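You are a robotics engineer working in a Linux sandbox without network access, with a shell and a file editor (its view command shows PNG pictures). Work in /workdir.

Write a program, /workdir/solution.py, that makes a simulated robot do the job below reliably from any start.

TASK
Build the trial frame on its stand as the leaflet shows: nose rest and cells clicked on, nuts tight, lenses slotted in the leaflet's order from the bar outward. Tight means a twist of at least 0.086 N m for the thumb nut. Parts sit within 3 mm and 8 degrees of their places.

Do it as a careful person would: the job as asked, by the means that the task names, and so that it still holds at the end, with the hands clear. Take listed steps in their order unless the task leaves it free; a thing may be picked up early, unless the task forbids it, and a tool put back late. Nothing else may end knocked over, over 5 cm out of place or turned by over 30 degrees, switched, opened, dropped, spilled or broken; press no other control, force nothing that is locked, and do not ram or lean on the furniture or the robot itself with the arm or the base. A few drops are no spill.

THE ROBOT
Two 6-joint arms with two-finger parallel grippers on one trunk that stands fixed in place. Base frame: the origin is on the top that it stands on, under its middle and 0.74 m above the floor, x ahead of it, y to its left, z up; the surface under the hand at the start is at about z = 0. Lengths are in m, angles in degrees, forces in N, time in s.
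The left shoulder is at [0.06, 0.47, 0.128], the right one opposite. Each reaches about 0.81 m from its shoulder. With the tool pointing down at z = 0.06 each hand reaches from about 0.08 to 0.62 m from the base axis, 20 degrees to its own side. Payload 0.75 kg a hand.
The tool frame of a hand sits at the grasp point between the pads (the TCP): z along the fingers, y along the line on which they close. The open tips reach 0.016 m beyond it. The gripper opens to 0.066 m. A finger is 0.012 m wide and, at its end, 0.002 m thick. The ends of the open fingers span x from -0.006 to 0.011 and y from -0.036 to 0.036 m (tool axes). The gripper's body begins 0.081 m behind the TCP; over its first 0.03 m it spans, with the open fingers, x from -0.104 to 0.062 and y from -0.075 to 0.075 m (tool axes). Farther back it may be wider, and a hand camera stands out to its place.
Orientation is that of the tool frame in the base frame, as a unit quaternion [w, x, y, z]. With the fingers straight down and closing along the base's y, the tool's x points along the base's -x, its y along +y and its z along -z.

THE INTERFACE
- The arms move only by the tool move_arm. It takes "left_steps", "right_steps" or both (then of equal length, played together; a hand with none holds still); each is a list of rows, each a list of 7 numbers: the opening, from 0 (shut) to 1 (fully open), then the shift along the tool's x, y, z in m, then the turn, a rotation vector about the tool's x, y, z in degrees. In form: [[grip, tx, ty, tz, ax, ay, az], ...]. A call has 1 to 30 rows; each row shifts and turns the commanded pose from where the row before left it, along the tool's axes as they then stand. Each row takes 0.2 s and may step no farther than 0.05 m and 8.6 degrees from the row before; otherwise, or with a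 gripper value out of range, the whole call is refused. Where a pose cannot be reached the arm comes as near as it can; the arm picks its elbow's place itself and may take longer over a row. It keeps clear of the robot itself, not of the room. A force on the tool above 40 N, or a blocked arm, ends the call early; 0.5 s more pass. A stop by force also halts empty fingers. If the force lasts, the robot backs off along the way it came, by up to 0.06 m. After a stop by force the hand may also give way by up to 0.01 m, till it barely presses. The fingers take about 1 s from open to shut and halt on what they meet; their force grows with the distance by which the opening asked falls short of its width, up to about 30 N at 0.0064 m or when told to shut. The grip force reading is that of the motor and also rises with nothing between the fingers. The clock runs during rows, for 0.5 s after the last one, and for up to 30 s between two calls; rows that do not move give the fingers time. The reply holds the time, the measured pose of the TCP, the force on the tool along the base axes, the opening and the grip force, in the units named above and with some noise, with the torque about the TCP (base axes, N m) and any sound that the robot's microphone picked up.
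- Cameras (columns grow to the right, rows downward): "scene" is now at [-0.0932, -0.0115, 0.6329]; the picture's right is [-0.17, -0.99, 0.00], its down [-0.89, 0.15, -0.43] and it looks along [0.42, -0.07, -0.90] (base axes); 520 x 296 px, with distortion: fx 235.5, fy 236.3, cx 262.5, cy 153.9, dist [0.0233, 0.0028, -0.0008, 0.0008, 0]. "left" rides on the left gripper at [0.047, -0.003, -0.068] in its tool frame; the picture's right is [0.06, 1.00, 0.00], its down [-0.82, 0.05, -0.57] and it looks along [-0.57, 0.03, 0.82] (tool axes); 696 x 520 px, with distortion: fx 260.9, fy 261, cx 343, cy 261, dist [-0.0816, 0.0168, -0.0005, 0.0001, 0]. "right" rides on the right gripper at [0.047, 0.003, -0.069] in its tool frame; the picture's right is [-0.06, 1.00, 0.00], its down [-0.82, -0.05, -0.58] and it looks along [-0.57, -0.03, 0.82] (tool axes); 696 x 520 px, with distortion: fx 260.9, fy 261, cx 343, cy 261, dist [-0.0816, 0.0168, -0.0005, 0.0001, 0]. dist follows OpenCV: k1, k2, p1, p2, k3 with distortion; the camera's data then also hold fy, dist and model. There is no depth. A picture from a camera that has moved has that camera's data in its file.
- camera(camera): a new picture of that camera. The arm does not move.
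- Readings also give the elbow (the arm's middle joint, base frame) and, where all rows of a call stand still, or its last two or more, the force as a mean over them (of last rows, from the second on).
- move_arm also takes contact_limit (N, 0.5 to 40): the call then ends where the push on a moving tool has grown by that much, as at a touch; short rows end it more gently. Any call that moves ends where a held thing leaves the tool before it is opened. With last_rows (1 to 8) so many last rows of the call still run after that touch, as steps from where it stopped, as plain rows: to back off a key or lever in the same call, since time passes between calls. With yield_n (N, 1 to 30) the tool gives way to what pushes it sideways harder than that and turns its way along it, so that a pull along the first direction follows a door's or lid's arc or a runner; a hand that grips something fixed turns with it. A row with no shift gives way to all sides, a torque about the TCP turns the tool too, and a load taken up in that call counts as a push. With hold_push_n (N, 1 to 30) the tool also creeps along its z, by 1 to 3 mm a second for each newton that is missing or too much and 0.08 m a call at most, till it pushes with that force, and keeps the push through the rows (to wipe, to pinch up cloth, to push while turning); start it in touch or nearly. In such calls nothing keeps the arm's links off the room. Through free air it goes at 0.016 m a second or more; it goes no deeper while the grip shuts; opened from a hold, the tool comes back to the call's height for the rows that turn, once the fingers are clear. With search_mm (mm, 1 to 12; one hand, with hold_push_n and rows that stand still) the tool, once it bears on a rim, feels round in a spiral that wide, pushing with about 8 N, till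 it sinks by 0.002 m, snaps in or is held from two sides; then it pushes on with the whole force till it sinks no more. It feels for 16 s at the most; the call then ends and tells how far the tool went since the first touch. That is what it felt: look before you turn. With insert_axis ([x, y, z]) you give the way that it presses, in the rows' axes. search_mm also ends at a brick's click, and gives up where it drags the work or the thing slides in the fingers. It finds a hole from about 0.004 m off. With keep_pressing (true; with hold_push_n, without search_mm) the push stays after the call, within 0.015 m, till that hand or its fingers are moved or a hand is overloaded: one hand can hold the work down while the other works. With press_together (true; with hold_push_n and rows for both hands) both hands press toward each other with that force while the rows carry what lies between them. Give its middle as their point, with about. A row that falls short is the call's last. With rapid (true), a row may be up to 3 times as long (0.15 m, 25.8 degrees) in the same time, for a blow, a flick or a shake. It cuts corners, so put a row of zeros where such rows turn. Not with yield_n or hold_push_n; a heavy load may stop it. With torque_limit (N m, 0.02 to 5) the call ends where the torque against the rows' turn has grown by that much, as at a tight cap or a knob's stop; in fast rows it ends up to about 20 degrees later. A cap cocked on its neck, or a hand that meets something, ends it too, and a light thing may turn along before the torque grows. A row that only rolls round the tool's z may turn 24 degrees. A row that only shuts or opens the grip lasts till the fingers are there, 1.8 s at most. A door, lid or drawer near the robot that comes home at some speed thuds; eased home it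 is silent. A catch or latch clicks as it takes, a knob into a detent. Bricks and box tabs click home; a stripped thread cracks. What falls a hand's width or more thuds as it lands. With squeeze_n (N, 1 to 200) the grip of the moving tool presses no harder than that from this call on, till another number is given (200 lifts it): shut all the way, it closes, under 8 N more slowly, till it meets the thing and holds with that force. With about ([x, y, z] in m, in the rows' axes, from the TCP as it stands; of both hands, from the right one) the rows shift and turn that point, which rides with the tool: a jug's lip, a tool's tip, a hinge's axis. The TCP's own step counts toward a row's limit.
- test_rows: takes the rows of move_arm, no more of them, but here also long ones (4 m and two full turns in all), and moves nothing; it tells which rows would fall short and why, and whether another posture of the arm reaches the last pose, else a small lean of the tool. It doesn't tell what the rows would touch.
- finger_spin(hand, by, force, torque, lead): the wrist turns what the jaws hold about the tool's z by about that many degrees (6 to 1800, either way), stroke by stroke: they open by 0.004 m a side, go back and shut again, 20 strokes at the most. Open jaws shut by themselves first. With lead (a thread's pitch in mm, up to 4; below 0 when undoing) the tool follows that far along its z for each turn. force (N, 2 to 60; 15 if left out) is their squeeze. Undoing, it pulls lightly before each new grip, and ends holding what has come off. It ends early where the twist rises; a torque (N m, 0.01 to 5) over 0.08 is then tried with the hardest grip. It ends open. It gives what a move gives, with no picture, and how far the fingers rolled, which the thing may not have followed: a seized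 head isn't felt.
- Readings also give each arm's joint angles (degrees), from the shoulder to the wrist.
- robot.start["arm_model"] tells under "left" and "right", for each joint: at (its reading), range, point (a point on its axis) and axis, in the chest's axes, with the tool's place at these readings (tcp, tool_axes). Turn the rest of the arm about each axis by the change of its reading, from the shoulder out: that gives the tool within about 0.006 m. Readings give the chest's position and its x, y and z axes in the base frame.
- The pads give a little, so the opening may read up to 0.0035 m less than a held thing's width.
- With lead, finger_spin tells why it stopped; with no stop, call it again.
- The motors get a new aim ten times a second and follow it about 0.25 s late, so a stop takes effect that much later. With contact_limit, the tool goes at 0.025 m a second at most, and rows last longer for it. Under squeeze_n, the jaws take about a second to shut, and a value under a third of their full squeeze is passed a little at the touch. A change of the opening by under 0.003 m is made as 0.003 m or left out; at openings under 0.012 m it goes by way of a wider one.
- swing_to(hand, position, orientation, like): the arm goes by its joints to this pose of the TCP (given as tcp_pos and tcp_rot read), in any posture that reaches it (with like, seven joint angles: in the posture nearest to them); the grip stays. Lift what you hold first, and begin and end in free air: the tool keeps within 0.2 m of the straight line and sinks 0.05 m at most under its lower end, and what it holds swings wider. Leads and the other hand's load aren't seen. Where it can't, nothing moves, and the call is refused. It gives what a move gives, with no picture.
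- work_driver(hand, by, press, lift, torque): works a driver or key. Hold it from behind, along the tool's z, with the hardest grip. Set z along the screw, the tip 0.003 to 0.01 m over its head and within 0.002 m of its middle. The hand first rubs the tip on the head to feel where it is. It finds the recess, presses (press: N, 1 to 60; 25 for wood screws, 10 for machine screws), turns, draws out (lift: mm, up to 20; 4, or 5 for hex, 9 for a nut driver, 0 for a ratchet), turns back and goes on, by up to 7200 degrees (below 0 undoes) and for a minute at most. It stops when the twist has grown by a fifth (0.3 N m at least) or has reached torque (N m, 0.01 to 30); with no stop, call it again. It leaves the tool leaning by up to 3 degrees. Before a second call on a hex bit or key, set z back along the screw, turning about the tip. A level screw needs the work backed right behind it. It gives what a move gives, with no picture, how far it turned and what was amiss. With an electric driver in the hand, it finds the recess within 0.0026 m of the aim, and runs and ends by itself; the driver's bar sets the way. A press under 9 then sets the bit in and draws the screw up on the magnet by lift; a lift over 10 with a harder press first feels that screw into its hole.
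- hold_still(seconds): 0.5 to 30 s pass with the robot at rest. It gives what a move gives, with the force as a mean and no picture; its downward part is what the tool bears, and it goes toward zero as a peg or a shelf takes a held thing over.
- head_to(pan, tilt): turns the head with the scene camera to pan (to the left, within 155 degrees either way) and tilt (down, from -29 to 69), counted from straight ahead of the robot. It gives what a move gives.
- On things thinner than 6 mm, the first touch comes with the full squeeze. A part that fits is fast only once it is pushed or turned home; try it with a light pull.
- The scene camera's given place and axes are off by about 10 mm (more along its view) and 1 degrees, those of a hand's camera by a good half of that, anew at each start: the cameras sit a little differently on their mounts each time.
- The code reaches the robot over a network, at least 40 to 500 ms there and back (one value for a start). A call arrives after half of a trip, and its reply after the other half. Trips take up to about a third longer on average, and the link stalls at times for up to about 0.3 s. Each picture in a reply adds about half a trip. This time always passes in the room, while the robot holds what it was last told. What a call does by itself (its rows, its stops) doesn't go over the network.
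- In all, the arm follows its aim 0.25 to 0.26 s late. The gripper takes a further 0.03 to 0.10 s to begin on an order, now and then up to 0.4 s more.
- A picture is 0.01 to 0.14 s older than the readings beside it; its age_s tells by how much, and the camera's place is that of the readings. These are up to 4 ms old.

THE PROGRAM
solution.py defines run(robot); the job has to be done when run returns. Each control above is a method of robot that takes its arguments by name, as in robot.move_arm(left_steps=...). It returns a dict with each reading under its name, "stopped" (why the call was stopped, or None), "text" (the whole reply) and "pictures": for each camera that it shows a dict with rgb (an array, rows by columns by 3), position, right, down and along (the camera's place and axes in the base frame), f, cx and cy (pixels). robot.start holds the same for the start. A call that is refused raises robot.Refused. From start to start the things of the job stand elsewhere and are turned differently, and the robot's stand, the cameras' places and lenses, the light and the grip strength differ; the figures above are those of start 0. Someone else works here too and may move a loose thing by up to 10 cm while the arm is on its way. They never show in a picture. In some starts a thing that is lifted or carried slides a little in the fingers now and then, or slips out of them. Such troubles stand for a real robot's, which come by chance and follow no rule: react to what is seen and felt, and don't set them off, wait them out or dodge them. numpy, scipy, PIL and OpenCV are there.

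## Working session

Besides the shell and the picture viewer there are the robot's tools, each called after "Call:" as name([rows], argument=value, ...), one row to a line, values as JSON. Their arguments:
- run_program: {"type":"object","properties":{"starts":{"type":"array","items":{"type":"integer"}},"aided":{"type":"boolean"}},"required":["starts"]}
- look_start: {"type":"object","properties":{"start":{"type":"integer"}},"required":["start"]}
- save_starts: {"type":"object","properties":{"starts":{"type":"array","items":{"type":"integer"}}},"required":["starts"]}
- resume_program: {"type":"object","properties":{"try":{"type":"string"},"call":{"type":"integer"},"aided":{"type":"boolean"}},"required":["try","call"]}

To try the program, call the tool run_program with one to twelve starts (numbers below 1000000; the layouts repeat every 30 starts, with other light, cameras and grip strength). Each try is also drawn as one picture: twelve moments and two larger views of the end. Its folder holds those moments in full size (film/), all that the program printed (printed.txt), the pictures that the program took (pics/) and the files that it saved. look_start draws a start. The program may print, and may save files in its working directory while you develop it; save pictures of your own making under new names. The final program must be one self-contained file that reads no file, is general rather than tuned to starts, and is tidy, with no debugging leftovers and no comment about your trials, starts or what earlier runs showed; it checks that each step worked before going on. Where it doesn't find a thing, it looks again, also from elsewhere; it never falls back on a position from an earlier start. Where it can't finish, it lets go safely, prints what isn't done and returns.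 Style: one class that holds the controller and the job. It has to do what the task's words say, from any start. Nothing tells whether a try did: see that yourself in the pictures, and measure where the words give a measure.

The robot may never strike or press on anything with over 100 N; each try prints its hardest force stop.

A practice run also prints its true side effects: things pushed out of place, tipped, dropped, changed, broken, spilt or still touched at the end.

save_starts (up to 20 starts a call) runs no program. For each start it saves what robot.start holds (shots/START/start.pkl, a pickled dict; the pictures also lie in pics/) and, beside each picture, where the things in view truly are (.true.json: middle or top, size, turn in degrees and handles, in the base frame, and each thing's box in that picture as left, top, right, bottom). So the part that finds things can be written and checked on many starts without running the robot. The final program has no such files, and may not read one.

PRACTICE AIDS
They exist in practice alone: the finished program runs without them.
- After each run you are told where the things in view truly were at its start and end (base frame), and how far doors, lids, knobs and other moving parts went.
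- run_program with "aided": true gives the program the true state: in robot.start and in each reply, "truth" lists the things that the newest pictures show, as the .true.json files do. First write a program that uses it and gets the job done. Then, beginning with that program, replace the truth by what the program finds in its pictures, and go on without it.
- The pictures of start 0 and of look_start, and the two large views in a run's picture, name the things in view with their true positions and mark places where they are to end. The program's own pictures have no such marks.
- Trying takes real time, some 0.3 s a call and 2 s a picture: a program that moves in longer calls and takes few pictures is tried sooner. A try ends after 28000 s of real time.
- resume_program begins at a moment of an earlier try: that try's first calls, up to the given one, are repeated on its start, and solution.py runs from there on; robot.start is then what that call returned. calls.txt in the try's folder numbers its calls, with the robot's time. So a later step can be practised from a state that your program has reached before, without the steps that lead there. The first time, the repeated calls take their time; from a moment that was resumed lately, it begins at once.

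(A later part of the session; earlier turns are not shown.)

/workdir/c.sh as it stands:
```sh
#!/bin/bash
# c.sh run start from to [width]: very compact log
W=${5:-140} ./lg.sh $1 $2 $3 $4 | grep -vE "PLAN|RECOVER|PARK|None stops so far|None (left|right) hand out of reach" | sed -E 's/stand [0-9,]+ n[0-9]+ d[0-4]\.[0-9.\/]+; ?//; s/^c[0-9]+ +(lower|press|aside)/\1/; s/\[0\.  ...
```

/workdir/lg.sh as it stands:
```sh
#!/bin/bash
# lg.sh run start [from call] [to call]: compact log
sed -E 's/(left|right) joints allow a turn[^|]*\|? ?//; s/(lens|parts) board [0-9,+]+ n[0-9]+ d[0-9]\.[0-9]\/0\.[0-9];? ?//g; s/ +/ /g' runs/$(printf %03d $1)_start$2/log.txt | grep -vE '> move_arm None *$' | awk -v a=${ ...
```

```bash
cd /workdir && cat src/i_find.py
```

```text
    # -- Finding the parts -----------------------------------------------------------------------

    def pivoted(self, view, thing):
        """The best fit of a held part that has pivoted about the pinch or rolled over between the fingers."""
        pinch, place = self.place_of(thing.parent) @ pose(BITE), self.place_of(thing)
        roll = 90 * thing.local[:3, :3] @ lengthwise(thing.shape)
        turns = [angle * EY for angle in range(-80, 81, 20) if angle] + [roll, -roll]
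        return max((self.fit(view, thing, 20, pinch @ pose(turn=turn) @ inv(pinch) @ place, LEEWAY['held'])
                    for turn in turns), key=merit)

    def follow_slide(self, view, lens):
        """If a lens has slid in the fingers, the dark end of its tab shows farther down the gap between them."""
        tool, slides = self.place_of(view.arm), np.arange(-8, 14.1, 0.5)
        corners = carry(lens.local, [(-6.7, 0, 40.6), (6.7, 0, 40.6)]) * (1, 0, 1)
        end = corners[pixels_of(view, carry(tool, corners))[:, 1].argmax()]
        strip = end + np.arange(-2, 2.1, 0.5)[:, None, None] * EY + slides[:, None] * EZ
        light = np.log(sample(view.grey, pixels_of(view, carry(tool, strip))).max(0) + 40)
        steps = np.convolve(light, np.sign(np.arange(-4, 5)) / 4, 'valid')
        slide = slides[4 + steps.argmax()] - 1
        if steps.max() > 0.45 and 1.5 < slide < 9 and abs(end[0] + 3) < 6 and end[2] < 14:
            lens.local = pose(slide * EZ) @ lens.local

    def track(self, view, thing):
        """Follow a part in a new view, where it was or near that; tells whether it shows."""
        edge_on = thing.kind == 'lens' and thing is view.arm.load
        if edge_on:
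            self.follow_slide(view, thing)
        spread = LEEWAY['edge on' if edge_on else thing.state]
        least = FAINT if thing.kind == 'nut' and thing is view.arm.load else PLAIN
        near = self.fit(view, thing)
        far = self.fit(view, thing, 20, spread=spread) if merit(near) < 0.7 else near
        best = max(merit(near), merit(far))
        if spread is LEEWAY['held'] and best < 0.45 and thing.kind != 'nut':
            turned = self.pivoted(view, thing)
            if merit(turned) > max(0.42, best + 0.12) and turned.count > 1.5 * thing.shape.radius:
                self.shift_to(view, thing, turned, spread)
                return True
        if merit(near) > max(least, best - 0.08) and self.accept(view, thing, near, 25):
            return True
        if merit(far) < least + 0.05 or far.count < 1.5 * thing.shape.radius:
            return False
        self.loosen(thing, spread)
        self.accept(view, thing, far)
        if thing.done:
            # A part that was on its seat is still there, unless the view plainly says otherwise.
            goal = self.goal_of(thing)
            firmness = np.linalg.inv(self.doubt(thing, SEATS[thing.kind].play, goal))
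            self.fuse(thing, thing.base, SimpleNamespace(place=goal, information=firmness, pull=0 * firmness[0]), 0 * firmness, 25)
            view.pose = self.place_of(view.arm.camera)
        return True

    def look(self, arm, *things):
        """Take a picture and follow in it the plates, the hand's load and some parts; view.seen tells which show."""
        view = self.snap(arm)
        view.seen = self.track_plates(view)
        for thing in dict.fromkeys((arm.load, *things)):
            if thing in self.parts and thing.state != 'unseen' and self.track(view, thing):
                view.seen.append(thing)
        return view

    def look_at(self, target, distance, things=(), arms=None, **angles):
        """Look at a point with the handiest empty hand; gives None where none can."""
        target, options = np.array(target, float), []
        for arm in arms or [arm for arm in self.arms if arm.load is None]:
            found = self.viewpoint(arm, target, distance, **angles)
            if found:
                options.append((found[0] - 0.3 * SIDE[arm.name] * target[1], arm.name, arm, found[1]))
        if not options:
            return None
        arm, q = min(options)[2:]
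        if arm.load is None:
            arm.grip = 1.0
        self.travel(arm, q)
        return self.look(arm, *things)

    def look_around(self, target, distance, count):
        """Views of a point from several sides."""
        views, anchors, headings = [], [], list(range(-180, 180, 30))
        while len(views) < count:
            view = self.look_at(target, distance, tilts=(24, 12, 36, 0), headings=headings)
            if view is None:
                break
            views.append(view)
            plate = next((thing for thing in view.seen if thing in self.plates), None)
            anchors.append((plate, inv(self.place_of(plate)) @ view.pose))
            tool = self.place_of(view.arm)
            headings = [h for h in headings if abs(wrap(h + 90 - yaw_of(tool[:, 1:]))) > 70]
        for view, (plate, local) in zip(views, anchors):
            view.pose = self.place_of(plate) @ local
        return views

    def lay(self, thing, place):
        """Take a part to lie loose at about a place, and to go along with the plate that it is on.

        A lens in its holder faces the way that the holder does; it can only have rolled.
        """
        middle = carry(place, thing.shape.middle)
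        self.put(thing, next((plate for plate in self.plates if self.over(plate, middle)), None), place, 'loose')
        for home in self.homes_of(thing) if thing.kind == 'lens' else ():
            (x, _, z), shift = (inv(home) @ place)[:3, 2:].T
            if np.linalg.norm(shift) < 5:
                rolled = turn_y(math.degrees(math.atan2(x, z)), np.clip(shift, -1.5, 1.5) * EX)
                self.put(thing, self.lens_board, home @ rolled, 'slotted')
        self.loosen(thing, LYING[thing.state])

    def lose(self, thing):
        """Note that a part is not where it was."""
        if thing.state != 'unseen':
            thing.last_seen = carry(self.place_of(thing), thing.shape.middle)
            self.put(thing, None, self.place_of(thing), 'unseen')
        thing.examined = thing.done = False
        for arm in self.arms:
            if arm.load is thing:
                arm.load = None

    def search(self, things, middle, half):
        """Look over a square of the bench for parts: first on their holders or seats, then lying loose."""
        views = self.look_around((*middle, 15), 1.6 * half, 3)
        if not views:
            return
        places = [(thing, home) for thing in things for home in self.homes_of(thing)]
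        places += [(thing, self.goal_of(thing)) for thing in things if thing.fitted and thing.base.state != 'unseen']
        fits = [(thing, self.best_fit(views, thing, [place], (1.5, 1.5, 0.5, 2, 3, 2))) for thing, place in places]
        for thing, fit in sorted((f for f in fits if f[1]), key=lambda f: -merit(f[1])):
            if thing.state == 'unseen' and merit(fit) > PLAIN + 0.05 and self.vacant(thing, fit.place, 3):
                self.take_place(thing, fit.place)
                thing.examined = not thing.fitted
        for thing in things:
            if thing.state == 'unseen':
                fit = self.sweep_for(views, thing, middle - half, middle + half)
                if fit and merit(fit) > PLAIN:
                    self.lay(thing, fit.place)

    def goal_of(self, thing):
        """The pose in the room at which a part belongs. A side arm lies level, however the bar rolls in its pockets."""
        goal = self.place_of(thing.base) @ thing.goal
        if thing.kind == 'side arm':
            return pose(carry(goal, 8 * EZ) - 8 * EZ, self.place_of(self.stand)[:3, :3])
        return goal

    def misfit(self, thing, place):
        """By how much a part at a place is off its seat: the shift where it meets the seat, and its turn."""
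        seat = SEATS[thing.kind]
        key = pose(seat.keys.mean(0))
        off = inv(self.goal_of(thing) @ key) @ place @ key
        return off[:3, 3], np.linalg.norm(rotvec(off) * seat.heed)

    def captive(self, thing, place):
        """Whether a part at a place is a side arm that a nut keeps on its stud."""
        return (thing.nut is not None and thing.nut.state == 'placed'
                and np.linalg.norm(gap(place, self.goal_of(thing))[:3]) < 4)

    def in_seat(self, thing, place):
        """Whether a part at a place is on its seat, if not yet quite down."""
        if thing.base.state == 'unseen':
            return False
        (shift, turn), seat = self.misfit(thing, place), SEATS[thing.kind]
        return turn < 10 and np.linalg.norm(shift[:2]) < seat.stray and -4 < shift[2] < seat.entry - 2

    def take_place(self, thing, place):
        """Take a part to be where it has been seen."""
        if self.in_seat(thing, place) or self.captive(thing, place):
            self.put(thing, thing.base, place, 'placed')
            self.loosen(thing, SEATS[thing.kind].play)
        else:
            self.lay(thing, place)
        thing.examined = True
        thing.done = thing.state == 'placed' and (thing.done if thing.kind in FASTENED else self.seated(thing))

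    def refit(self, views, thing):
        """Correct from some views where a part on its seat is, and before that what it sits on."""
        if thing.state == 'placed':
            self.refit(views, thing.base)
            fit = self.fit_in(views, thing, self.place_of(thing), SEATS[thing.kind].play)
            if merit(fit) > PLAIN:
                thing.local = inv(self.place_of(thing.parent)) @ fit.place

    def seat_fit(self, views, thing):
        """The best fit of a part on or about its seat. One that was seen to sit well has the benefit of the doubt."""
        self.refit(views, thing.base)
        place, goal, middle = self.place_of(thing), self.goal_of(thing), pose(thing.shape.middle)
        starts = [place @ pose(shift) for shift in itertools.product((0,), (0, -7, 7), (0, 7))]
        starts += [place @ middle @ pose(turn=angle * lengthwise(thing.shape)) @ inv(middle) for angle in (-90, -45, 45, 90)]
        starts += [goal @ start for start in ASTRAY.get(thing.kind, ())]
        rolls, benefit = (range(-32, 33, 8), 0.2) if thing.kind == 'lens' else ((0,), 0.07)
        home = max((self.fit_in(views, thing, goal @ turn_y(roll), SEATS[thing.kind].play) for roll in rolls), key=merit)
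        best = max((self.fit_in(views, thing, start, LEEWAY['placed']) for start in starts), key=merit)
        return home if merit(home) + benefit * (thing.done and self.seated(thing, home.place)) > merit(best) else best

    def lying_fit(self, views, thing):
        """The best fit of a loose part about where it was. If that is in doubt, each way to lie there is tried."""
        place, middle = self.place_of(thing), carry(self.place_of(thing), thing.shape.middle)[:2]
        fits = [self.best_fit(views, thing, [place], UNSURE), self.sweep_for(views, thing, middle - 30, middle + 30)]
        fit = self.likeliest(thing, fits)
        if fit and (thing.kind == 'nut' or FAINT < merit(fit) < 0.46):
            middle = carry(fit.place, thing.shape.middle)
            foot = *middle[:2], self.floor_under(middle)
            places = [turn_z(yaw, foot) @ rest for rest in self.rests_of(thing) for yaw in range(0, 360, 24)]
            fit = self.likeliest(thing, [fit, self.best_fit(views, thing, places, UNSURE)])
        return fit

    def examine(self, thing):
        """Look closely at a part from several sides and settle how it lies."""
        middle = carry(self.place_of(thing), thing.shape.middle)
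        views = self.look_around(middle, 110 + 1.3 * thing.shape.radius, 3)
        fit = views and (self.seat_fit if thing.state == 'placed' else self.lying_fit)(views, thing)
        # The more has gone wrong with a part, the plainer it has to show.
        least = PLAIN + 0.05 * min(3, thing.impasses + len(thing.failed))
        if fit and merit(fit) > (FAINT if thing.done and self.in_seat(thing, fit.place) else least):
            self.take_place(thing, fit.place)
        else:
            self.lose(thing)
            thing.blanks.append(middle[:2])

    def find(self, thing):
        """Search for a part where it was last seen and then all over the bench."""
        spots = [(self.place_of(plate)[:2, 3], 170) for plate in self.plates]
        spots += [(np.array((x, y)), 150) for x in (150, 380) for y in (0, 240, -240)]
        near = self.homes_of(thing)[0][:2, 3] if thing.last_seen is None else thing.last_seen[:2]
        thing.blanks = []
        for middle, half in [(near, 130)] + sorted(spots, key=lambda spot: np.linalg.norm(spot[0] - near)):
            self.search([thing], middle, half)
            if thing.state != 'unseen' and not thing.examined:
                self.examine(thing)
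            if thing.state != 'unseen':
                return
        raise Setback(f'the {thing.name} is nowhere to be seen')

    def survey(self):
        """Look over the bench from high up till the stand and both boards have shown."""
        for x, y in (310, -200), (310, 200), (310, 0), (220, -260), (220, 260), (400, -100), (400, 100), (180, 0):
            if all(plate.examined for plate in self.plates) and all(arm.examined for arm in self.arms):
                return
            view = self.look_at((x, y, 0), 400, arms=[arm for arm in self.arms if not arm.examined], headings=(0,))
            if view:
                view.seen += self.find_plates(view, [p for p in self.plates if not p.examined and p not in view.seen])
                for node in view.seen + [view.arm] * bool(view.seen):
                    node.examined = True
        for plate in self.plates:
            if not plate.examined:
                raise Setback(f'the {plate.name} is nowhere to be seen')

    def get_bearings(self):
        """Calibrate the cameras, then find the stand, the boards, the leaflet and the parts."""
        for arm in self.arms:
            for attempt in range(3):
                if self.calibrate(arm, None if attempt else self.robot.start['pictures'][arm.name]).support > 0.4:
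                    break
                self.anchor(arm)
                self.set_grip(arm, 40 - 20 * attempt)
        self.survey()
        for arm in self.arms:
            side = SIDE[arm.name]
            view = self.look_at((540, 60 * side, 100), 400, arms=[arm], tilts=(50,), headings=(-20 * side,))
            leaflet = view and leaflet_pose(view)
            if leaflet is not None:
                self.leaflet = leaflet
                break
        for board, half in (self.parts_board, 180), (self.lens_board, 150):
            kept = [part for part in self.parts if HOMES[part.kind][0] == board.name]
            self.search(kept, self.place_of(board)[:2, 3], half)
```

```bash
cd /workdir && cat src/j_plan.py && cat my/q23.py my/q70.py && cat x_log.py x_exp.py
```

```text
    # -- Planning how to hold a part -------------------------------------------------------------

    def obstacles(self, thing, middle):
        """Points on the other things near a spot."""
        aloft = [rider for arm in self.arms for rider in self.riders(arm)]
        points = np.vstack([carry(self.place_of(other), other.shape.cloud) for other in self.things
                            if other is not thing and other.state != 'unseen' and other not in aloft])
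        return points[np.linalg.norm(points - middle, axis=1) < 260]

    def headroom(self, tool, opening):
        """How far a hand stays above the bench and the plates; the palm is given 6 mm more room."""
        hull = carry(tool, hand_hull(opening))
        return (hull[:, 2] - self.floor_under(hull) - 6 * (np.arange(len(hull)) < len(PALM.hull))).min()

    def clearance(self, points, tool, narrow, wide):
        """How far a hand stays from some points and from what is under it while it opens from narrow to wide."""
        return min(self.headroom(tool, wide) + 1.2, hand_clearance(carry(inv(tool), points), narrow, wide))

    def posture_cost(self, arm, tools, opening):
        """What it costs to have the tool at some poses, nearness to the joints' limits and to the room counted."""
        postures = [joints_for(arm.name, tool, arm.errors) for tool in tools]
        leeway = min(map(slack, postures))
        if leeway < 0 or np.abs(postures[-1] - postures[0]).max() > 70:
            return math.inf
        free = self.hand_gap(arm, postures[0], opening)
        return math.inf if free < 0 else max(0, 12 - leeway) ** 2 / 5 + max(0, 25 - free) ** 2 / 12

    def way_down(self, arm, tool, width, points, rooms, height):
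        """The cost of bringing a hand straight down to a pose and how wide to open it there; None if it cannot."""
        lean = angle_between(tool[:3, 2], -EZ)
        cost = math.inf if lean > 66 else self.posture_cost(arm, [tool, lifted(tool, height)], width + rooms[-1])
        ways = []
        for room in rooms if cost < math.inf else ():
            wide, clear = min(66, width + room), math.inf
            for z in (0, 7, 16, 30, 50):
                clear = min(clear, self.clearance(points, lifted(tool, z), width, wide))
                if clear < 0.2:
                    break
            else:
                tight = 5 * max(0, 4 - clear) + 50 * max(0, 1.4 - clear) + (rooms[0] - room) / 2
                ways.append((cost + lean ** 2 / 100 + tight, wide))
            if clear > 2.5:
                break
        return min(ways, default=None)

    def ways_to_pick(self, thing):
        """For each hold (arm, grasp) with which a part can be picked up: its cost and that step."""
        place, ways = self.place_of(thing), {}
        points, own = self.obstacles(thing, place[:3, 3]), carry(place, thing.shape.cloud)
        for arm, grasp, turn in itertools.product(self.arms, grasps_of(thing.model, thing.kind), turns_of(thing.kind)):
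            tool = place @ turn @ grasp.tool
            way = abs(tool[2, 1]) < 0.72 and self.way_down(arm, tool, grasp.width, points, (24, 14, 8), 12)
            if way and all(hand_clearance(carry(inv(lifted(tool, z)), own), way[1], way[1]) > 1 for z in (5, 12, 22)):
                cost = way[0] + grasp.cost + 40 * abs(tool[2, 1]) + 40 * thing.failed.count((arm, grasp))
                if cost < ways.get((arm, grasp), (math.inf,))[0]:
                    ways[arm, grasp] = cost, functools.partial(self.pick, arm, thing, grasp, turn, way[1])
        return ways

    def way_to_fit(self, thing, points, hold):
        """The cost of fitting a part with a hold, and that step; None if it cannot be."""
        (arm, grasp), seat, ways = hold, SEATS[thing.kind], []
        for turn, drop in itertools.product(turns_of(thing.kind), seat.drops):
            tool = self.goal_of(thing) @ lifted(turn, drop) @ grasp.tool
            way = self.way_down(arm, tool, grasp.width, points, (14, 6), seat.entry - drop + 12)
            if way:
                ways.append((way[0] + 8 * (drop - seat.drops[0]), functools.partial(self.insert, arm, thing, lifted(turn, drop), way[1])))
        return min(ways, key=lambda way: way[0], default=None)

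    def stance(self, thing, spot, key, opening, turns, upright):
        """The best arm and pose, in the frame of a part's seat, to put a point of an empty hand on a spot.

        The hand points down, but for one of the turns (heading, slant, cost) and the lean that its reach calls for.
        """
        seat = self.goal_of(thing) @ pose(self.height_of(thing) * EZ)
        at = carry(seat, spot)
        points, ways = self.obstacles(thing, at), []
        for arm, lean, (heading, slant, cost) in itertools.product(self.arms, (0, 2, 4, 7, 10, 15, 22), turns):
            axes = rot(yaw_of(seat) * EZ) @ rot(slant * EX) @ rot(heading * EZ) @ DOWN
            tool = leaning(arm.name, pose(at, axes) @ pose(-key), at, lean)
            way = self.way_down(arm, tool, max(0, opening - 10), points, (min(10, opening),), 8)
            if way:
                cost += way[0] + upright * lean + np.abs(joints_for(arm.name, tool, arm.errors) - arm.q).sum() / 30
                ways.append((cost, len(ways), arm, inv(seat) @ tool))
        if not ways:
            raise Setback(f'no hand gets at the {thing.name}')
        return min(ways)[2:]

    def meeting(self, thing, giver, taker):
        """A pose of a part in free air at which two holds can have it at once, with its cost; None if there is none."""
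        left, right = (dict((giver, taker))[arm].tool[:3, 2] for arm in self.arms)
        across = unit(right - left)
        ahead = unit(np.cross(across, 0.01 * giver[1].tool[:3, 0] - left - right))
        axes = np.c_[ahead, across, np.cross(ahead, across)]
        found = []
        for roll, pitch, yaw in itertools.product((0, -20, 20, -40, 40), (0, -30, 30, -60, 60), (0, -30, 30)):
            place = pose(MEETING, rot((0, 0, yaw)) @ rot((roll, 0, 0)) @ rot((0, pitch, 0)) @ axes.T) @ pose(-thing.shape.middle)
            cost = (abs(roll) + abs(pitch) + abs(yaw)) / 10
            for arm, grasp in giver, taker:
                tools = [place @ grasp.tool @ pose((0, 0, -back)) for back in (0, STAND_OFF)]
                low = carry(tools[0], hand_hull(66))[:, 2].min() < CEILING
                cost += math.inf if low or cost == math.inf else self.posture_cost(arm, tools, 66)
            found.append((cost, len(found), place))
            if cost < 5:
                break
        cost, _, place = min(found)
        return None if cost == math.inf else (cost, place)

    def bare_spots(self, thing, aside=0):
        """Spots with nothing near in the middle of the bench, or some way to its left, the roomiest first."""
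        middle = np.array([230, aside, 0])
        points = self.obstacles(thing, middle)[::9, :2]
        offsets = level_grid(np.arange(-80, 190, 15.0), np.arange(-150, 151, 15.0), 0).reshape(-1, 3)
        spots, needed = middle + offsets, thing.shape.radius + 15
        room = np.linalg.norm(spots[:, None, :2] - points, axis=2).min(1, initial=200)
        room[(self.floor_under(spots) > 0) | (np.linalg.norm(offsets, axis=1) > 200)] = 0
        best = np.argsort(np.abs(offsets).sum(1) / 8 - np.minimum(room, needed + 45))
        return [spots[k] for k in best if room[k] >= min(0.9 * room.max(), needed)][:40:8]

    def over_bare_spot(self, arm):
        """Take a hand, with its fingers down and its load, over a bare spot of the bench."""
        for aside in 0, 120, 240:
            for spot in self.bare_spots(arm.load, aside * SIDE[arm.name]):
                if found := self.viewpoint(arm, spot, 150, tilts=(9,)):
                    self.travel(arm, found[1])
                    return
        raise Setback(f'there is no bare spot for the {arm.load.name}')

    def ways_to_pass(self, thing):
        """A function that gives the cost of going from one hold of a part to another, and that step."""
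        spots = [(spot, self.obstacles(thing, spot)) for spot in self.bare_spots(thing)]

        @functools.cache
        def on_bench(arm, grasp, rest, spot, yaw):
            place = turn_z(yaw, spots[spot][0]) @ rests_for(thing.model, thing.kind, grasp)[rest]
            way = self.way_down(arm, place @ grasp.tool, grasp.width, spots[spot][1], (14,), 12)
            return way[0] if way else math.inf, place

        def way_to_pass(giver, taker):
            apart = 0 if giver[0] is taker[0] else hands_apart(giver[1], taker[1])
            found = apart > 1.5 and self.meeting(thing, giver, taker)
            ways = []
            if found:
                cost = PASSING + found[0] + 1.5 * (8 - apart) ** 2 + 40 * thing.failed.count(taker)
                ways.append((cost, functools.partial(self.hand_over, thing, taker[1], found[1])))
            rests = set.intersection(*(set(rests_for(thing.model, thing.kind, grasp)) for _, grasp in (giver, taker)))
            for where in itertools.product(rests, range(len(spots)), range(0, 360, 30)):
                cost, place = on_bench(*giver, *where)
                if cost < math.inf and (cost := cost + on_bench(*taker, *where)[0]) < math.inf:
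                    ways.append((PASSING + 15 + cost, functools.partial(self.lay_down, giver[0], thing, place)))
                    if cost < 60:
                        break
            return min(ways, key=lambda way: way[0], default=None)

        return way_to_pass

    def plan(self, thing):
        """The first step of the cheapest way to get a part to its place, from hold to hold; None if there is none."""
        points = self.obstacles(thing, self.goal_of(thing)[:3, 3])
        if thing.state == 'held':
            hold = thing.parent, Node(tool=inv(thing.local), width=thing.width, cost=0)
            way = self.way_to_fit(thing, points, hold)
            if way:
                return way[1]
            starts = {hold: (0, None)}
        else:
            starts = self.ways_to_pick(thing)
        holds = list(itertools.product(self.arms, grasps_of(thing.model, thing.kind)))
        ends = {hold: way[0] for hold in holds if (way := self.way_to_fit(thing, points, hold))}
        way_to_pass, queue, reached, order = self.ways_to_pass(thing), [], set(), itertools.count()
        detour = 1.5 * PASSING + min(ends.values(), default=math.inf)

        def enqueue(cost, hold, step, giver=None):
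            """With a giver, the cost of passing from that hold is still to be added."""
            guess = cost + PASSING * bool(giver) + min(ends.get(hold, math.inf), detour)
            heapq.heappush(queue, (guess, next(order), cost, hold, step, giver))

        for hold, (cost, step) in starts.items():
            enqueue(cost, hold, step)
        while queue and ends:
            _, _, cost, hold, step, giver = heapq.heappop(queue)
            if hold in reached:
                continue
            if giver:
                if way := way_to_pass(giver, hold):
                    enqueue(cost + way[0], hold, step or way[1])
            elif ends.get(hold, math.inf) <= detour:
                return step
            else:
                reached.add(hold)
                for taker in holds:
                    enqueue(cost + taker[1].cost, taker, step, hold)
        return None
from vw import *
for s in sys.argv[2:]:
    run,s=int(sys.argv[1]),int(s); E={e['shot']:e for e in entries(run,s)}
    for l,sh in shots_after(run,s,'CHECK_FRAME'):
        B,V=views_for(E,sh); o=[]; t=time.time()
        for p in B.parts:
            home=B.fit_in(V,p,B.goal_of(p),SEATS[p.kind].play); d=p.done; p.done=False; best=B.seat_fit(V,p); p.done=d; f=B.seat_fit(V,p)
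            o.append(f"{p.name.replace('left ','L').replace('right ','R')[:5]} {merit(home)*100:.0f}/{merit(best)*100:.0f}{'' if B.seated(p,home.place) else ' H!'}{'' if B.seated(p,f.place) else ' NO'+str(B.misfit(p,f.place))}")
        print(s,f'{time.time()-t:.0f}s','; '.join(o))
# true roll of each placed lens over the shots (from the middle's offset along the bar)
exec(open('dev.py').read())
TN={'red':'minus sphere lens','black':'plus sphere lens','yellow':'minus cylinder lens','blue':'plus cylinder lens','green':'filter lens','white':'prism lens'}
for a in sys.argv[1:]:
    run,s=map(int,a.split(':')); last={}
    for e in entries(run,s):
        T={x['name']:x for x in e['truth'] or []}; out=[]
        for c,n in TN.items():
            if n in T and T[n]['centre'][2]>0.043 and T[n]['centre'][2]<0.053 and abs(T[n]['tilt']-last.get(c,-9))>3: last[c]=T[n]['tilt']; out.append(f'{c} {last[c]:.0f}')
        if out: print(e['shot'],e['where'][-3:],out)


import pickle,os,io,time,traceback,re
np.set_printoptions(precision=1,suppress=True,linewidth=190)
class _P(pickle.Pickler):
    def persistent_id(s,o):
        for k,v in SHAPES.items():
            if o is v: return k
        if isinstance(o,SimpleNamespace) and (hasattr(o,'slope_x') or hasattr(o,'planes')): return 'none'
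    def reducer_override(s,o):
        return (SimpleNamespace,(),o.__dict__) if isinstance(o,Node) else NotImplemented
class _U(pickle.Unpickler):
    def persistent_load(s,k): return SHAPES.get(k)
    def find_class(s,m,n): return Node if n in('Node','SimpleNamespace') else super().find_class(m,n)
_SKIP=('robot','logf','shot','now','truth','txt','ncall','depth')
def _dump(B):
    f=io.BytesIO(); _P(f).dump({k:v for k,v in B.__dict__.items() if k not in _SKIP and not callable(v)}); return f.getvalue()
def _s(x):
    if isinstance(x,Node): return x.name if hasattr(x,'name') else f'grasp{carry(x.tool,BITE)}z{x.tool[:3,2]}y{x.tool[:3,1]}'
    if isinstance(x,np.ndarray): return str(twist(x) if x.shape==(4,4) else x)
    if isinstance(x,float): return f'{x:.2f}'
    if isinstance(x,(list,tuple)): return '['+','.join(map(_s,x))+']'
    return '' if callable(x) or isinstance(x,SimpleNamespace) else str(x)
class Logged(FrameBuilder):
    def __init__(s,robot,state=None):
        s.logf=open('log.pkl','wb'); s.txt=open('log.txt','w'); s.shot=s.now=s.ncall=s.depth=0; s.truth=robot.start.get('truth')
        if state is None: super().__init__(robot)
        else: s.trouble=''; s.__dict__.update(_U(io.BytesIO(state)).load()); s.robot=robot; [t.__dict__.setdefault('nut',s.parts[k+2] if k in(4,5) else None) for k,t in enumerate(s.parts)]; [t.__dict__.setdefault(k,0) for t in s.things for k in 'run pushes reviews impasses fitted askew'.split()]; s.take_readings(robot.start)
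    def note(s,*a): s.txt.write(f'{s.now:6.0f} c{s.ncall} '+' '*s.depth+' '.join(map(_s,a))+'\n'); s.txt.flush()
    def take_readings(s,reply):
        s.now=reply['time']; return super().take_readings(reply)
    def call(s,control,**kw):
        s.ncall+=1; r=super().call(control,**kw)
        extra=[l for l in r.get('text','').split('\n') if l.strip() and not re.match(r'(time|left_|right_|chest|head pan|stops so far|(left|right) joints allow)',l)]
        if extra or r['stopped']: s.note('  >',control,r['stopped'],' | '.join(extra)[:500])
        return r
    def snap(s,arm,picture=None):
        given=picture is not None
        if not given:
            s.ncall+=1; r=s.robot.camera(camera=arm.name); picture=r['pictures'][arm.name]; s.truth=r.get('truth')
        p={k:v for k,v in picture.items() if k!='rgb'}
        p['png']=cv2.imencode('.png',np.uint8(picture['rgb']))[1] if given else None
        s.shot+=not given
        cov=s.cov; s.cov=np.float32(cov); state=_dump(s); s.cov=cov
        pickle.dump(dict(state=state,picture=p,arm=arm.name,truth=s.truth,time=s.now,shot=s.shot,where=[f.name for f in traceback.extract_stack()[-9:-1] if f.name not in('w','look')]),s.logf); s.logf.flush()
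        s.merits=[]
        return super().snap(arm,picture)
    def fit(s,view,thing,*a,**k):
        f=super().fit(view,thing,*a,**k); s.merits.append((thing,f)); return f
    def look(s,arm,*things):
        was={t:inv(s.place_of(arm))@s.place_of(t) for t in s.things if t.state!='unseen'}
        v=super().look(arm,*things); out=[]
        for t in dict.fromkeys(t for t,f in s.merits):
            F=[f for u,f in s.merits if u is t]; d=''
            if t in was and t in v.seen: g=gap(inv(s.place_of(arm))@s.place_of(t)@pose(t.shape.middle),was[t]@pose(t.shape.middle)); d=f' d{np.linalg.norm(g[:3]):.1f}/{np.linalg.norm(g[3:]):.1f}'
            out.append(('' if t in v.seen else '!')+t.name+' '+','.join(f'{merit(f)*100:.0f}' for f in F[:2])+(f'+{len(F)-2}' if len(F)>2 else '')+f' n{F[0].count}'+d)
        s.merits=[]; s.note(f'#{s.shot}',arm.name[0].upper(),'; '.join(out)); return v
    def aside(s,*a):
        r=super().aside(*a); s.note('aside',np.linalg.norm(r,axis=1)); return r
    def plan(s,thing):
        t=time.process_time()
        r=super().plan(thing); s.note('PLAN',thing.name,f'{time.process_time()-t:.1f}s'); return r
    def best_fit(s,views,thing,places,spread):
        f=super().best_fit(views,thing,places,spread)
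        if f and (len(places)>1 or merit(f)>0.3): s.note('best',thing.name,len(places),float(merit(f)),carry(f.place,thing.shape.middle),'up',f.place[2,:3])
        return f
    def take_hold(s,arm,*a):
        try: super().take_hold(arm,*a)
        finally: s.note('opening',float(arm.opening))
    def advance(s,thing):
        os.makedirs('states',exist_ok=True); open(f'states/{s.ncall}.pkl','wb').write(_dump(s))
        if s.now>LIMIT: raise TimeoutError
        try: super().advance(thing)
        except Setback as e:
            if SKIP and ('no way' in str(e) or thing.steps>=SKIP) and thing.kind!='bar':
                s.note('SKIPPED',thing.name,e); s.recover()
                for a in s.arms:
                    if a.load: s.set_aside(a)
                for t in s.parts:
                    if t is thing or t.base is thing or (thing.kind=='side arm' and t.name==thing.name.replace('side arm','nut')): t.done=t.examined=True
            else: raise
def _wrap(name):
    def w(s,*a,**k):
        s.note(name.upper(),*a); s.depth+=1
        try: return getattr(FrameBuilder,name)(s,*a,**k)
        finally: s.depth-=1
    setattr(Logged,name,w)
for _n in 'pick insert hand_over lay_down examine find search recover park lose tighten spin straighten make_way reseat swing_back push_home check_frame survey set_aside review_load'.split():
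    if hasattr(FrameBuilder,_n): _wrap(_n)
LIMIT,SKIP=1e9,0
def run(robot):
    state=open(RESUME,'rb').read() if 'RESUME' in globals() else None
    B=Logged(robot,state)
    try:
        if 'experiment' in globals(): experiment(B)
        elif state is None: B.build()
        else: B.get_bearings=lambda:0; B.build()
    except Exception: B.note(traceback.format_exc()[-600:])
    B.note('END')
LIMIT,SKIP=3200,0
```

```bash
cd /workdir && cat src/b_models.py && ls runs | tail -15 && ./c.sh 37 109 1060 1100 160
```

```text
# ---------------------------------------------------------------------------
# The things of the job. In each, x runs along the bar, z is up and the front
# is toward -y, as they stand in the finished frame.
# ---------------------------------------------------------------------------

PLATE_TOP = 8


def moved(solids, by):
    return [s + np.array(by, float) for s in solids]


def wall(span, foot, top, heights, axis=0):
    """A wall drawn out along an axis that narrows from its foot to its top."""
    low, knee, high = heights
    return prism([(foot[0], low), (foot[1], low), (foot[1], knee), (top[1], high),
                  (top[0], high), (foot[0], knee)], span, axis)


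def stand_solids():
    side = wall((60.3, 78.3), (5.5, 8.4), (6.6, 8.4), (64, 70, 72))
    front = [box((60.3, 81.6), (-8.4, 8.4), (8, 64)), *mirrored([side], 1),
             wall((-8.4, 8.4), (78.7, 81.6), (79.7, 81.6), (64, 70, 72), 1)]
    rear = [box((-7.8, 7.8), (-4.9, 4.9), (8, 76.3)),
            *mirrored([wall((-4.9, 4.9), (5.2, 7.8), (6.1, 7.8), (76.3, 80.5, 82.3), 1)])]
    return {'teal': [plate(91.7, 79.7, 9.8, 8)]
            + mirrored(moved(front, (0, -30, 0)) + moved(rear, (70, 50, 0)))}


def parts_board_solids():
    posts = [box((48.2, 61.8), (y - 4.7, y + 4.7), (8, 70)) for y in (12, 78)]
    posts.append(box((60.2, 71.8), (-76.7, -67.3), (8, 54.3)))
    posts += [prism(circle(1.7, (2, y), 8), (8, 12)) for y in (-75, -35)]
    rest = [box((-7.9, 7.9), (75.1, 84.9), (8, 42)), *mirrored([box((5.6, 7.9), (75.1, 84.9), (42, 48))]),
            prism(circle(5.9), (8, 43)), prism(circle(1.7, count=8), (43, 46.5))]
    return {'wood': [plate(99.8, 99.8, 7.7, 8)],
            'steel': posts + moved(rest, (-42, -65, 0)) + moved(rest, (-80, -65, 0))}


def lens_board_solids():
    holder = mirrored([box((-21.5, 21.5), (2.7, 4.9), (8, 24.2))], 1)
    holder += mirrored([box((20.3, 21.5), (-2.7, 2.7), (8, 24.2))])
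    rest = [box((-4.8, 4.8), (-8.4, 8.4), (8, 20)), *mirrored([box((-4.8, 4.8), (6, 8.4), (20, 24))], 1)]
    holders = [s for x in (-62, 0, 62) for y in (-8, -68) for s in moved(holder, (x, y, 0))]
    return {'wood': [plate(99.8, 99.8, 7.7, 8)], 'steel': holders + mirrored(moved(rest, (55, 62, 0)))}


def bar_solids():
    stud = np.vstack([prism(circle(1.9, (70, 0), 16), (0, 8.8)), prism(circle(0.6, (70, 0), 16), (11,))])
    ribs = [box((x - 0.4, x + 0.4), (-4.8, 4.8), (0, 2.2)) for x in (7.9, 21.8, 42)]
    return {'dark': [box((-77.8, 77.8), (-4.9, 4.9), (-11.8, 0))], 'steel': mirrored([stud] + ribs)}


def clip_solids(half):
    return [box((-half, half), (-8.35, 8.35), (0, 4)), *mirrored([box((-half, half), (5.5, 8.35), (-11, 0))], 1)]


def cell_solids():
    jaw = [box((19.9, 22.9), (-31.3, -9), (-45, -33.1))]
    floor = [box((-8.2, 8.2), (-31.3, -9), (-58, -55.2))]
    for y in (-8.9, -15.9, -22.9, -29.9):
        jaw.append(wall((15.5, 19.9), (y - 1.4, y + 1.4), (y - 0.2, y + 0.2), (-45, -33.5, -31.2)))
        floor.append(wall((-6.6, 6.6), (y - 1.4, y + 1.4), (y - 0.2, y + 0.2), (-55.2, -53, -50.5)))
    hoop = ring(17, 23.3, (-9, -5.7), 1, (0, -35.7)) + [box((-7.8, 7.8), (-9, -5.7), (-14.5, -9))]
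    return {'steel': clip_solids(7.8) + hoop + mirrored(jaw) + floor}


def nose_rest_solids():
    pad = carry(pose((5.85, 0, -33.3), (0, -30, 0)), box((-1.3, 1.3), (6.3, 19.6), (-7.6, 7.6)))
    return {'orange': clip_solids(5.9) + [prism(circle(5.15), (4, 11.8))],
            'steel': [box((-2.9, 2.9), (6, 9.3), (-27, -8.6))], 'pale': mirrored([pad])}


def side_arm_solids():
    hook = carry(pose((0, 115.3, -9), (-46.5, 0, 0)), box((-2.85, 2.85), (-23, 23), (-3.8, 3.8)))
    return {'steel': ring(2.8, 6.5, (0, 3), count=16) + [box((-2.4, 2.4), (5, 23.5), (0, 3))],
            'dark': [box((-4.4, 4.4), (22.6, 99), (0.2, 9.6)), hook]}


def nut_solids():
    return {'brass': ring(2.35, 7.8, (3, 12)) + ring(2.35, 5.5, (0, 3))}


def lens_solids(colour):
    return {colour: ring(13.6, 18.85, (-1.35, 1.35), 1, count=32) + [box((-6.7, 6.7), (-1.35, 1.35), (17, 40.6))]}


def finger_solids():
    """The finger on the +y side of a shut hand, in the tool's frame."""
    def piece(*outline):
        return np.array([(x, y, z) for x, z in outline for y in (
            0.111 * (16 - z) - 0.33, np.interp(z, (-42, -35.5, 16), (25.5, 21.7, 1.7)))])

    bulge = [(19.43 + 7.75 * math.cos(a * RAD), -49.63 + 7.75 * math.sin(a * RAD))
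             for a in (45, 25, 5, -15, -35, -55, -72)]
    front, back = [(8.23, 16), (11.93, -1), (19.42, -35.5)], [(-1.47, 16), (-7.97, -1), (-21.1, -35.5)]
    hole = [(2.07, -1), (8.58, -35.5), (9.89, -42.4), (18.86, -51.9), (20.2, -52.6), (17.63, -54.7),
            (-18.45, -54.7), (-11.1, -35.5)]
    neck, heel, toe = (18.9, -38), (-19.5, -58.1), (18.85, -58.1)
    return [piece(*front[:2], *back[:2]), piece(*front[1:], *hole[:2]), piece(front[2], neck, *hole[1:3]),
            piece(neck, *bulge[:4], *hole[2:4]), piece(*bulge[3:], toe, *hole[3:5]), piece(toe, *hole[4:6]),
            piece(toe, heel, *hole[5:7]), piece(*back[1:], hole[0], hole[7]),
            piece(back[2], (-26.1, -48.6), (-26.9, -52), (-26.7, -54.6), heel, *hole[6:]),
            box((-19.5, 18.85), (7.9, 25.5), (-70.15, -58.1))]
036_start127
036_start286
036_start98
037_start101
037_start102
037_start104
037_start105
037_start107
037_start108
037_start109
037_start113
037_start114
037_start127
037_start286
037_start98
aside [1.2]; aside [1.]; c1077 CHECK_FRAME
c1079 #179 R 
c1081 #180 R stand 73,73 n574 d0.8/0.1
c1084 #181 L stand 71,71 n289 d1.0/0.0
c1084 final bar True 0.57 774 [-0.2 0.6 0.8] 0.31 0.02
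c1084 final nose rest True 0.59 397 [-0.1 -0.1 -0.4] 0.29 -0.02
c1084 final left cell True 0.47 769 [ 0. -0.4 -0.4] 0.89 0.20
c1084 final right cell True 0.47 661 [-0. -0.2 -0.4] 0.78 -0.12
c1084 final left side arm True 0.69 282 [-0.5 0.1 0.3] 1.91 1.89
c1084 final right side arm True 0.53 424 [ 0.2 -0.3 -0.1] 2.61 2.55
c1084 final left nut True 0.65 152 [-0.3 0.1 0.8] 1.03 1.01
c1084 final right nut True 0.61 152 [0.1 0.1 0.6] 1.32 -1.17
c1084 final red lens True 0.53 204 [ 0.1 -0.4 0.5] 0.62 8.17
c1084 final black lens True 0.28 156 [ 0.1 -0.2 0.1] 1.24 -18.13
c1084 final yellow lens True 0.50 258 [ 0.3 -0.4 0.5] 0.06 5.11
c1084 final blue lens True 0.57 204 [ 0.5 -0. 0.4] 0.61 4.68
c1084 final green lens True 0.54 291 [ 0.4 -0.3 0.4] 0.66 4.82
c1084 final white lens True 0.55 259 [-0.8 0.3 0.4] 0.20 -4.86
c1084 STRAIGHTEN right cell [0,1]
c1087 #182 R bar 57,60 n281 d0.3/0.9; right cell 48,48 n373 d0.7/0.8
c1089 #183 R bar 56,57 n224 d0.3/0.1; right cell 48,49 n370 d0.2/0.2
aside [0.3]; 
```

```bash
cd /workdir && ./c.sh 37 109 1100 1300 160 | grep -v aside | head -60; ls runs/037_start109 runs/037_start109/states | tail -30; cat my/vw.py; python v.py 37 109 179 180 181
```

```text
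c1101 STRAIGHTEN right cell [1,2]
c1103 #184 R bar 61,63 n190 d0.4/0.4; right cell 48,49 n318 d0.5/0.5
c1105 #185 R bar 60,62 n176 d0.2/0.1; right cell 47,49 n363 d0.2/0.1
c1119 #186 R stand 73,72 n580 d0.5/0.0
c1121 #187 R 
c1124 #188 L stand 70,70 n294 d0.9/0.1
c1124 final bar True 0.57 766 [-0.1 0.6 0.9] 0.23 0.08
c1124 final nose rest True 0.59 409 [-0.1 -0.1 -0.3] 0.56 -0.06
c1124 final left cell True 0.46 794 [ 0. -0.4 -0.2] 0.85 0.14
c1124 final right cell True 0.46 645 [-0. -0.2 -0.4] 0.64 -0.31
c1124 final left side arm True 0.68 286 [-0.5 0.1 0.1] 2.06 2.05
c1124 final right side arm True 0.54 428 [-0. -0.3 0.3] 2.69 2.62
c1124 final left nut True 0.67 150 [-0.3 0.2 0.6] 0.70 0.70
c1124 final right nut True 0.54 154 [-0. 0.2 0.9] 1.49 -1.48
c1124 final red lens True 0.54 195 [ 0.2 -0.2 0.2] 0.57 7.75
c1124 final black lens True 0.27 173 [0.5 0.1 0.5] 0.52 -0.33
c1124 final yellow lens True 0.54 247 [ 0.4 -0.3 0.4] 0.09 4.85
c1124 final blue lens True 0.54 208 [ 0.2 -0.1 0.6] 0.59 4.92
c1124 final green lens True 0.56 287 [ 0.3 -0.1 0.4] 0.50 4.88
c1124 final white lens True 0.54 263 [-0.9 0.3 0.5] 0.16 -4.61
c1126 END
35.pkl
352.pkl
367.pkl
391.pkl
445.pkl
496.pkl
55.pkl
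553.pkl
559.pkl
574.pkl
585.pkl
600.pkl
61.pkl
620.pkl
667.pkl
713.pkl
75.pkl
768.pkl
782.pkl
811.pkl
825.pkl
844.pkl
858.pkl
884.pkl
898.pkl
923.pkl
93.pkl
937.pkl
955.pkl
970.pkl
import sys; sys.path.insert(0,'/workdir')
from dev import *
import re
FrameBuilder.note=lambda s,*a:None
def views_for(E,shots):
    "replays some shots; gives the last state and the views, tied to a plate"
    V=[]
    for k in shots:
        B,arm=restore(E[k]); v=B.snap(arm,pic(E[k])); seen=B.track_plates(v); p=seen[0] if seen else None
        V.append((v,p and p.name,inv(B.place_of(p))@v.pose))
    for v,n,l in V: v.pose=B.place_of(next((p for p in B.plates if p.name==n),None))@l
    return B,[v for v,_,_ in V]
def shots_after(run,s,word,n=3):
    L=open(folder(run,s)+'/log.txt').read().split('\n'); out=[]
    for i,l in enumerate(L):
        if re.search(word,l): out.append((l.strip(),[int(m[1]) for m in (re.search(r'#(\d+)',x) for x in L[i:]) if m][:n]))
    return out
179 bar [-1  1  0] y0 t0; side arm [70  0  0] y-1 t0; side arm [-70   1   0] y0 t0; red lens [-30 -13 -36] y0 t8; black lens [ 22 -12 -42] y0 t61; yellow lens [-30 -20 -36] y0 t5; blue lens [ 33 -18 -36] y1 t5; green lens [-31 -26 -36] y0 t5; white lens [ 30 -26 -36] y0 t5; nose rest [0 1 0] y0 t0; cell [32  1  0] y0 t0; nut [70  1  4] y46 t0; cell [-33   1   0] y0 t0; nut [-70   1   4] y125 t0
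180 bar [-1  1  0] y0 t0; side arm [70  0  0] y-1 t0; side arm [-70   1   0] y0 t0; red lens [-30 -13 -36] y0 t8; black lens [ 22 -12 -42] y0 t61; yellow lens [-30 -20 -36] y0 t5; blue lens [ 33 -18 -36] y1 t5; green lens [-31 -26 -36] y0 t5; white lens [ 30 -26 -36] y0 t5; nose rest [0 1 0] y0 t0; cell [32  1  0] y0 t0; nut [70  1  4] y46 t0; cell [-33   1   0] y0 t0; nut [-70   1   4] y125 t0
181 bar [-1  1  0] y0 t0; side arm [70  0  0] y-1 t0; side arm [-70   1   0] y0 t0; red lens [-30 -13 -36] y0 t8; black lens [ 22 -12 -42] y0 t61; yellow lens [-30 -20 -36] y0 t5; blue lens [ 33 -18 -36] y1 t5; green lens [-31 -26 -36] y0 t5; white lens [ 30 -26 -36] y0 t5; nose rest [0 1 0] y0 t0; cell [32  1  0] y0 t0; nut [70  1  4] y46 t0; cell [-33   1   0] y0 t0; nut [-70   1   4] y125 t0
```

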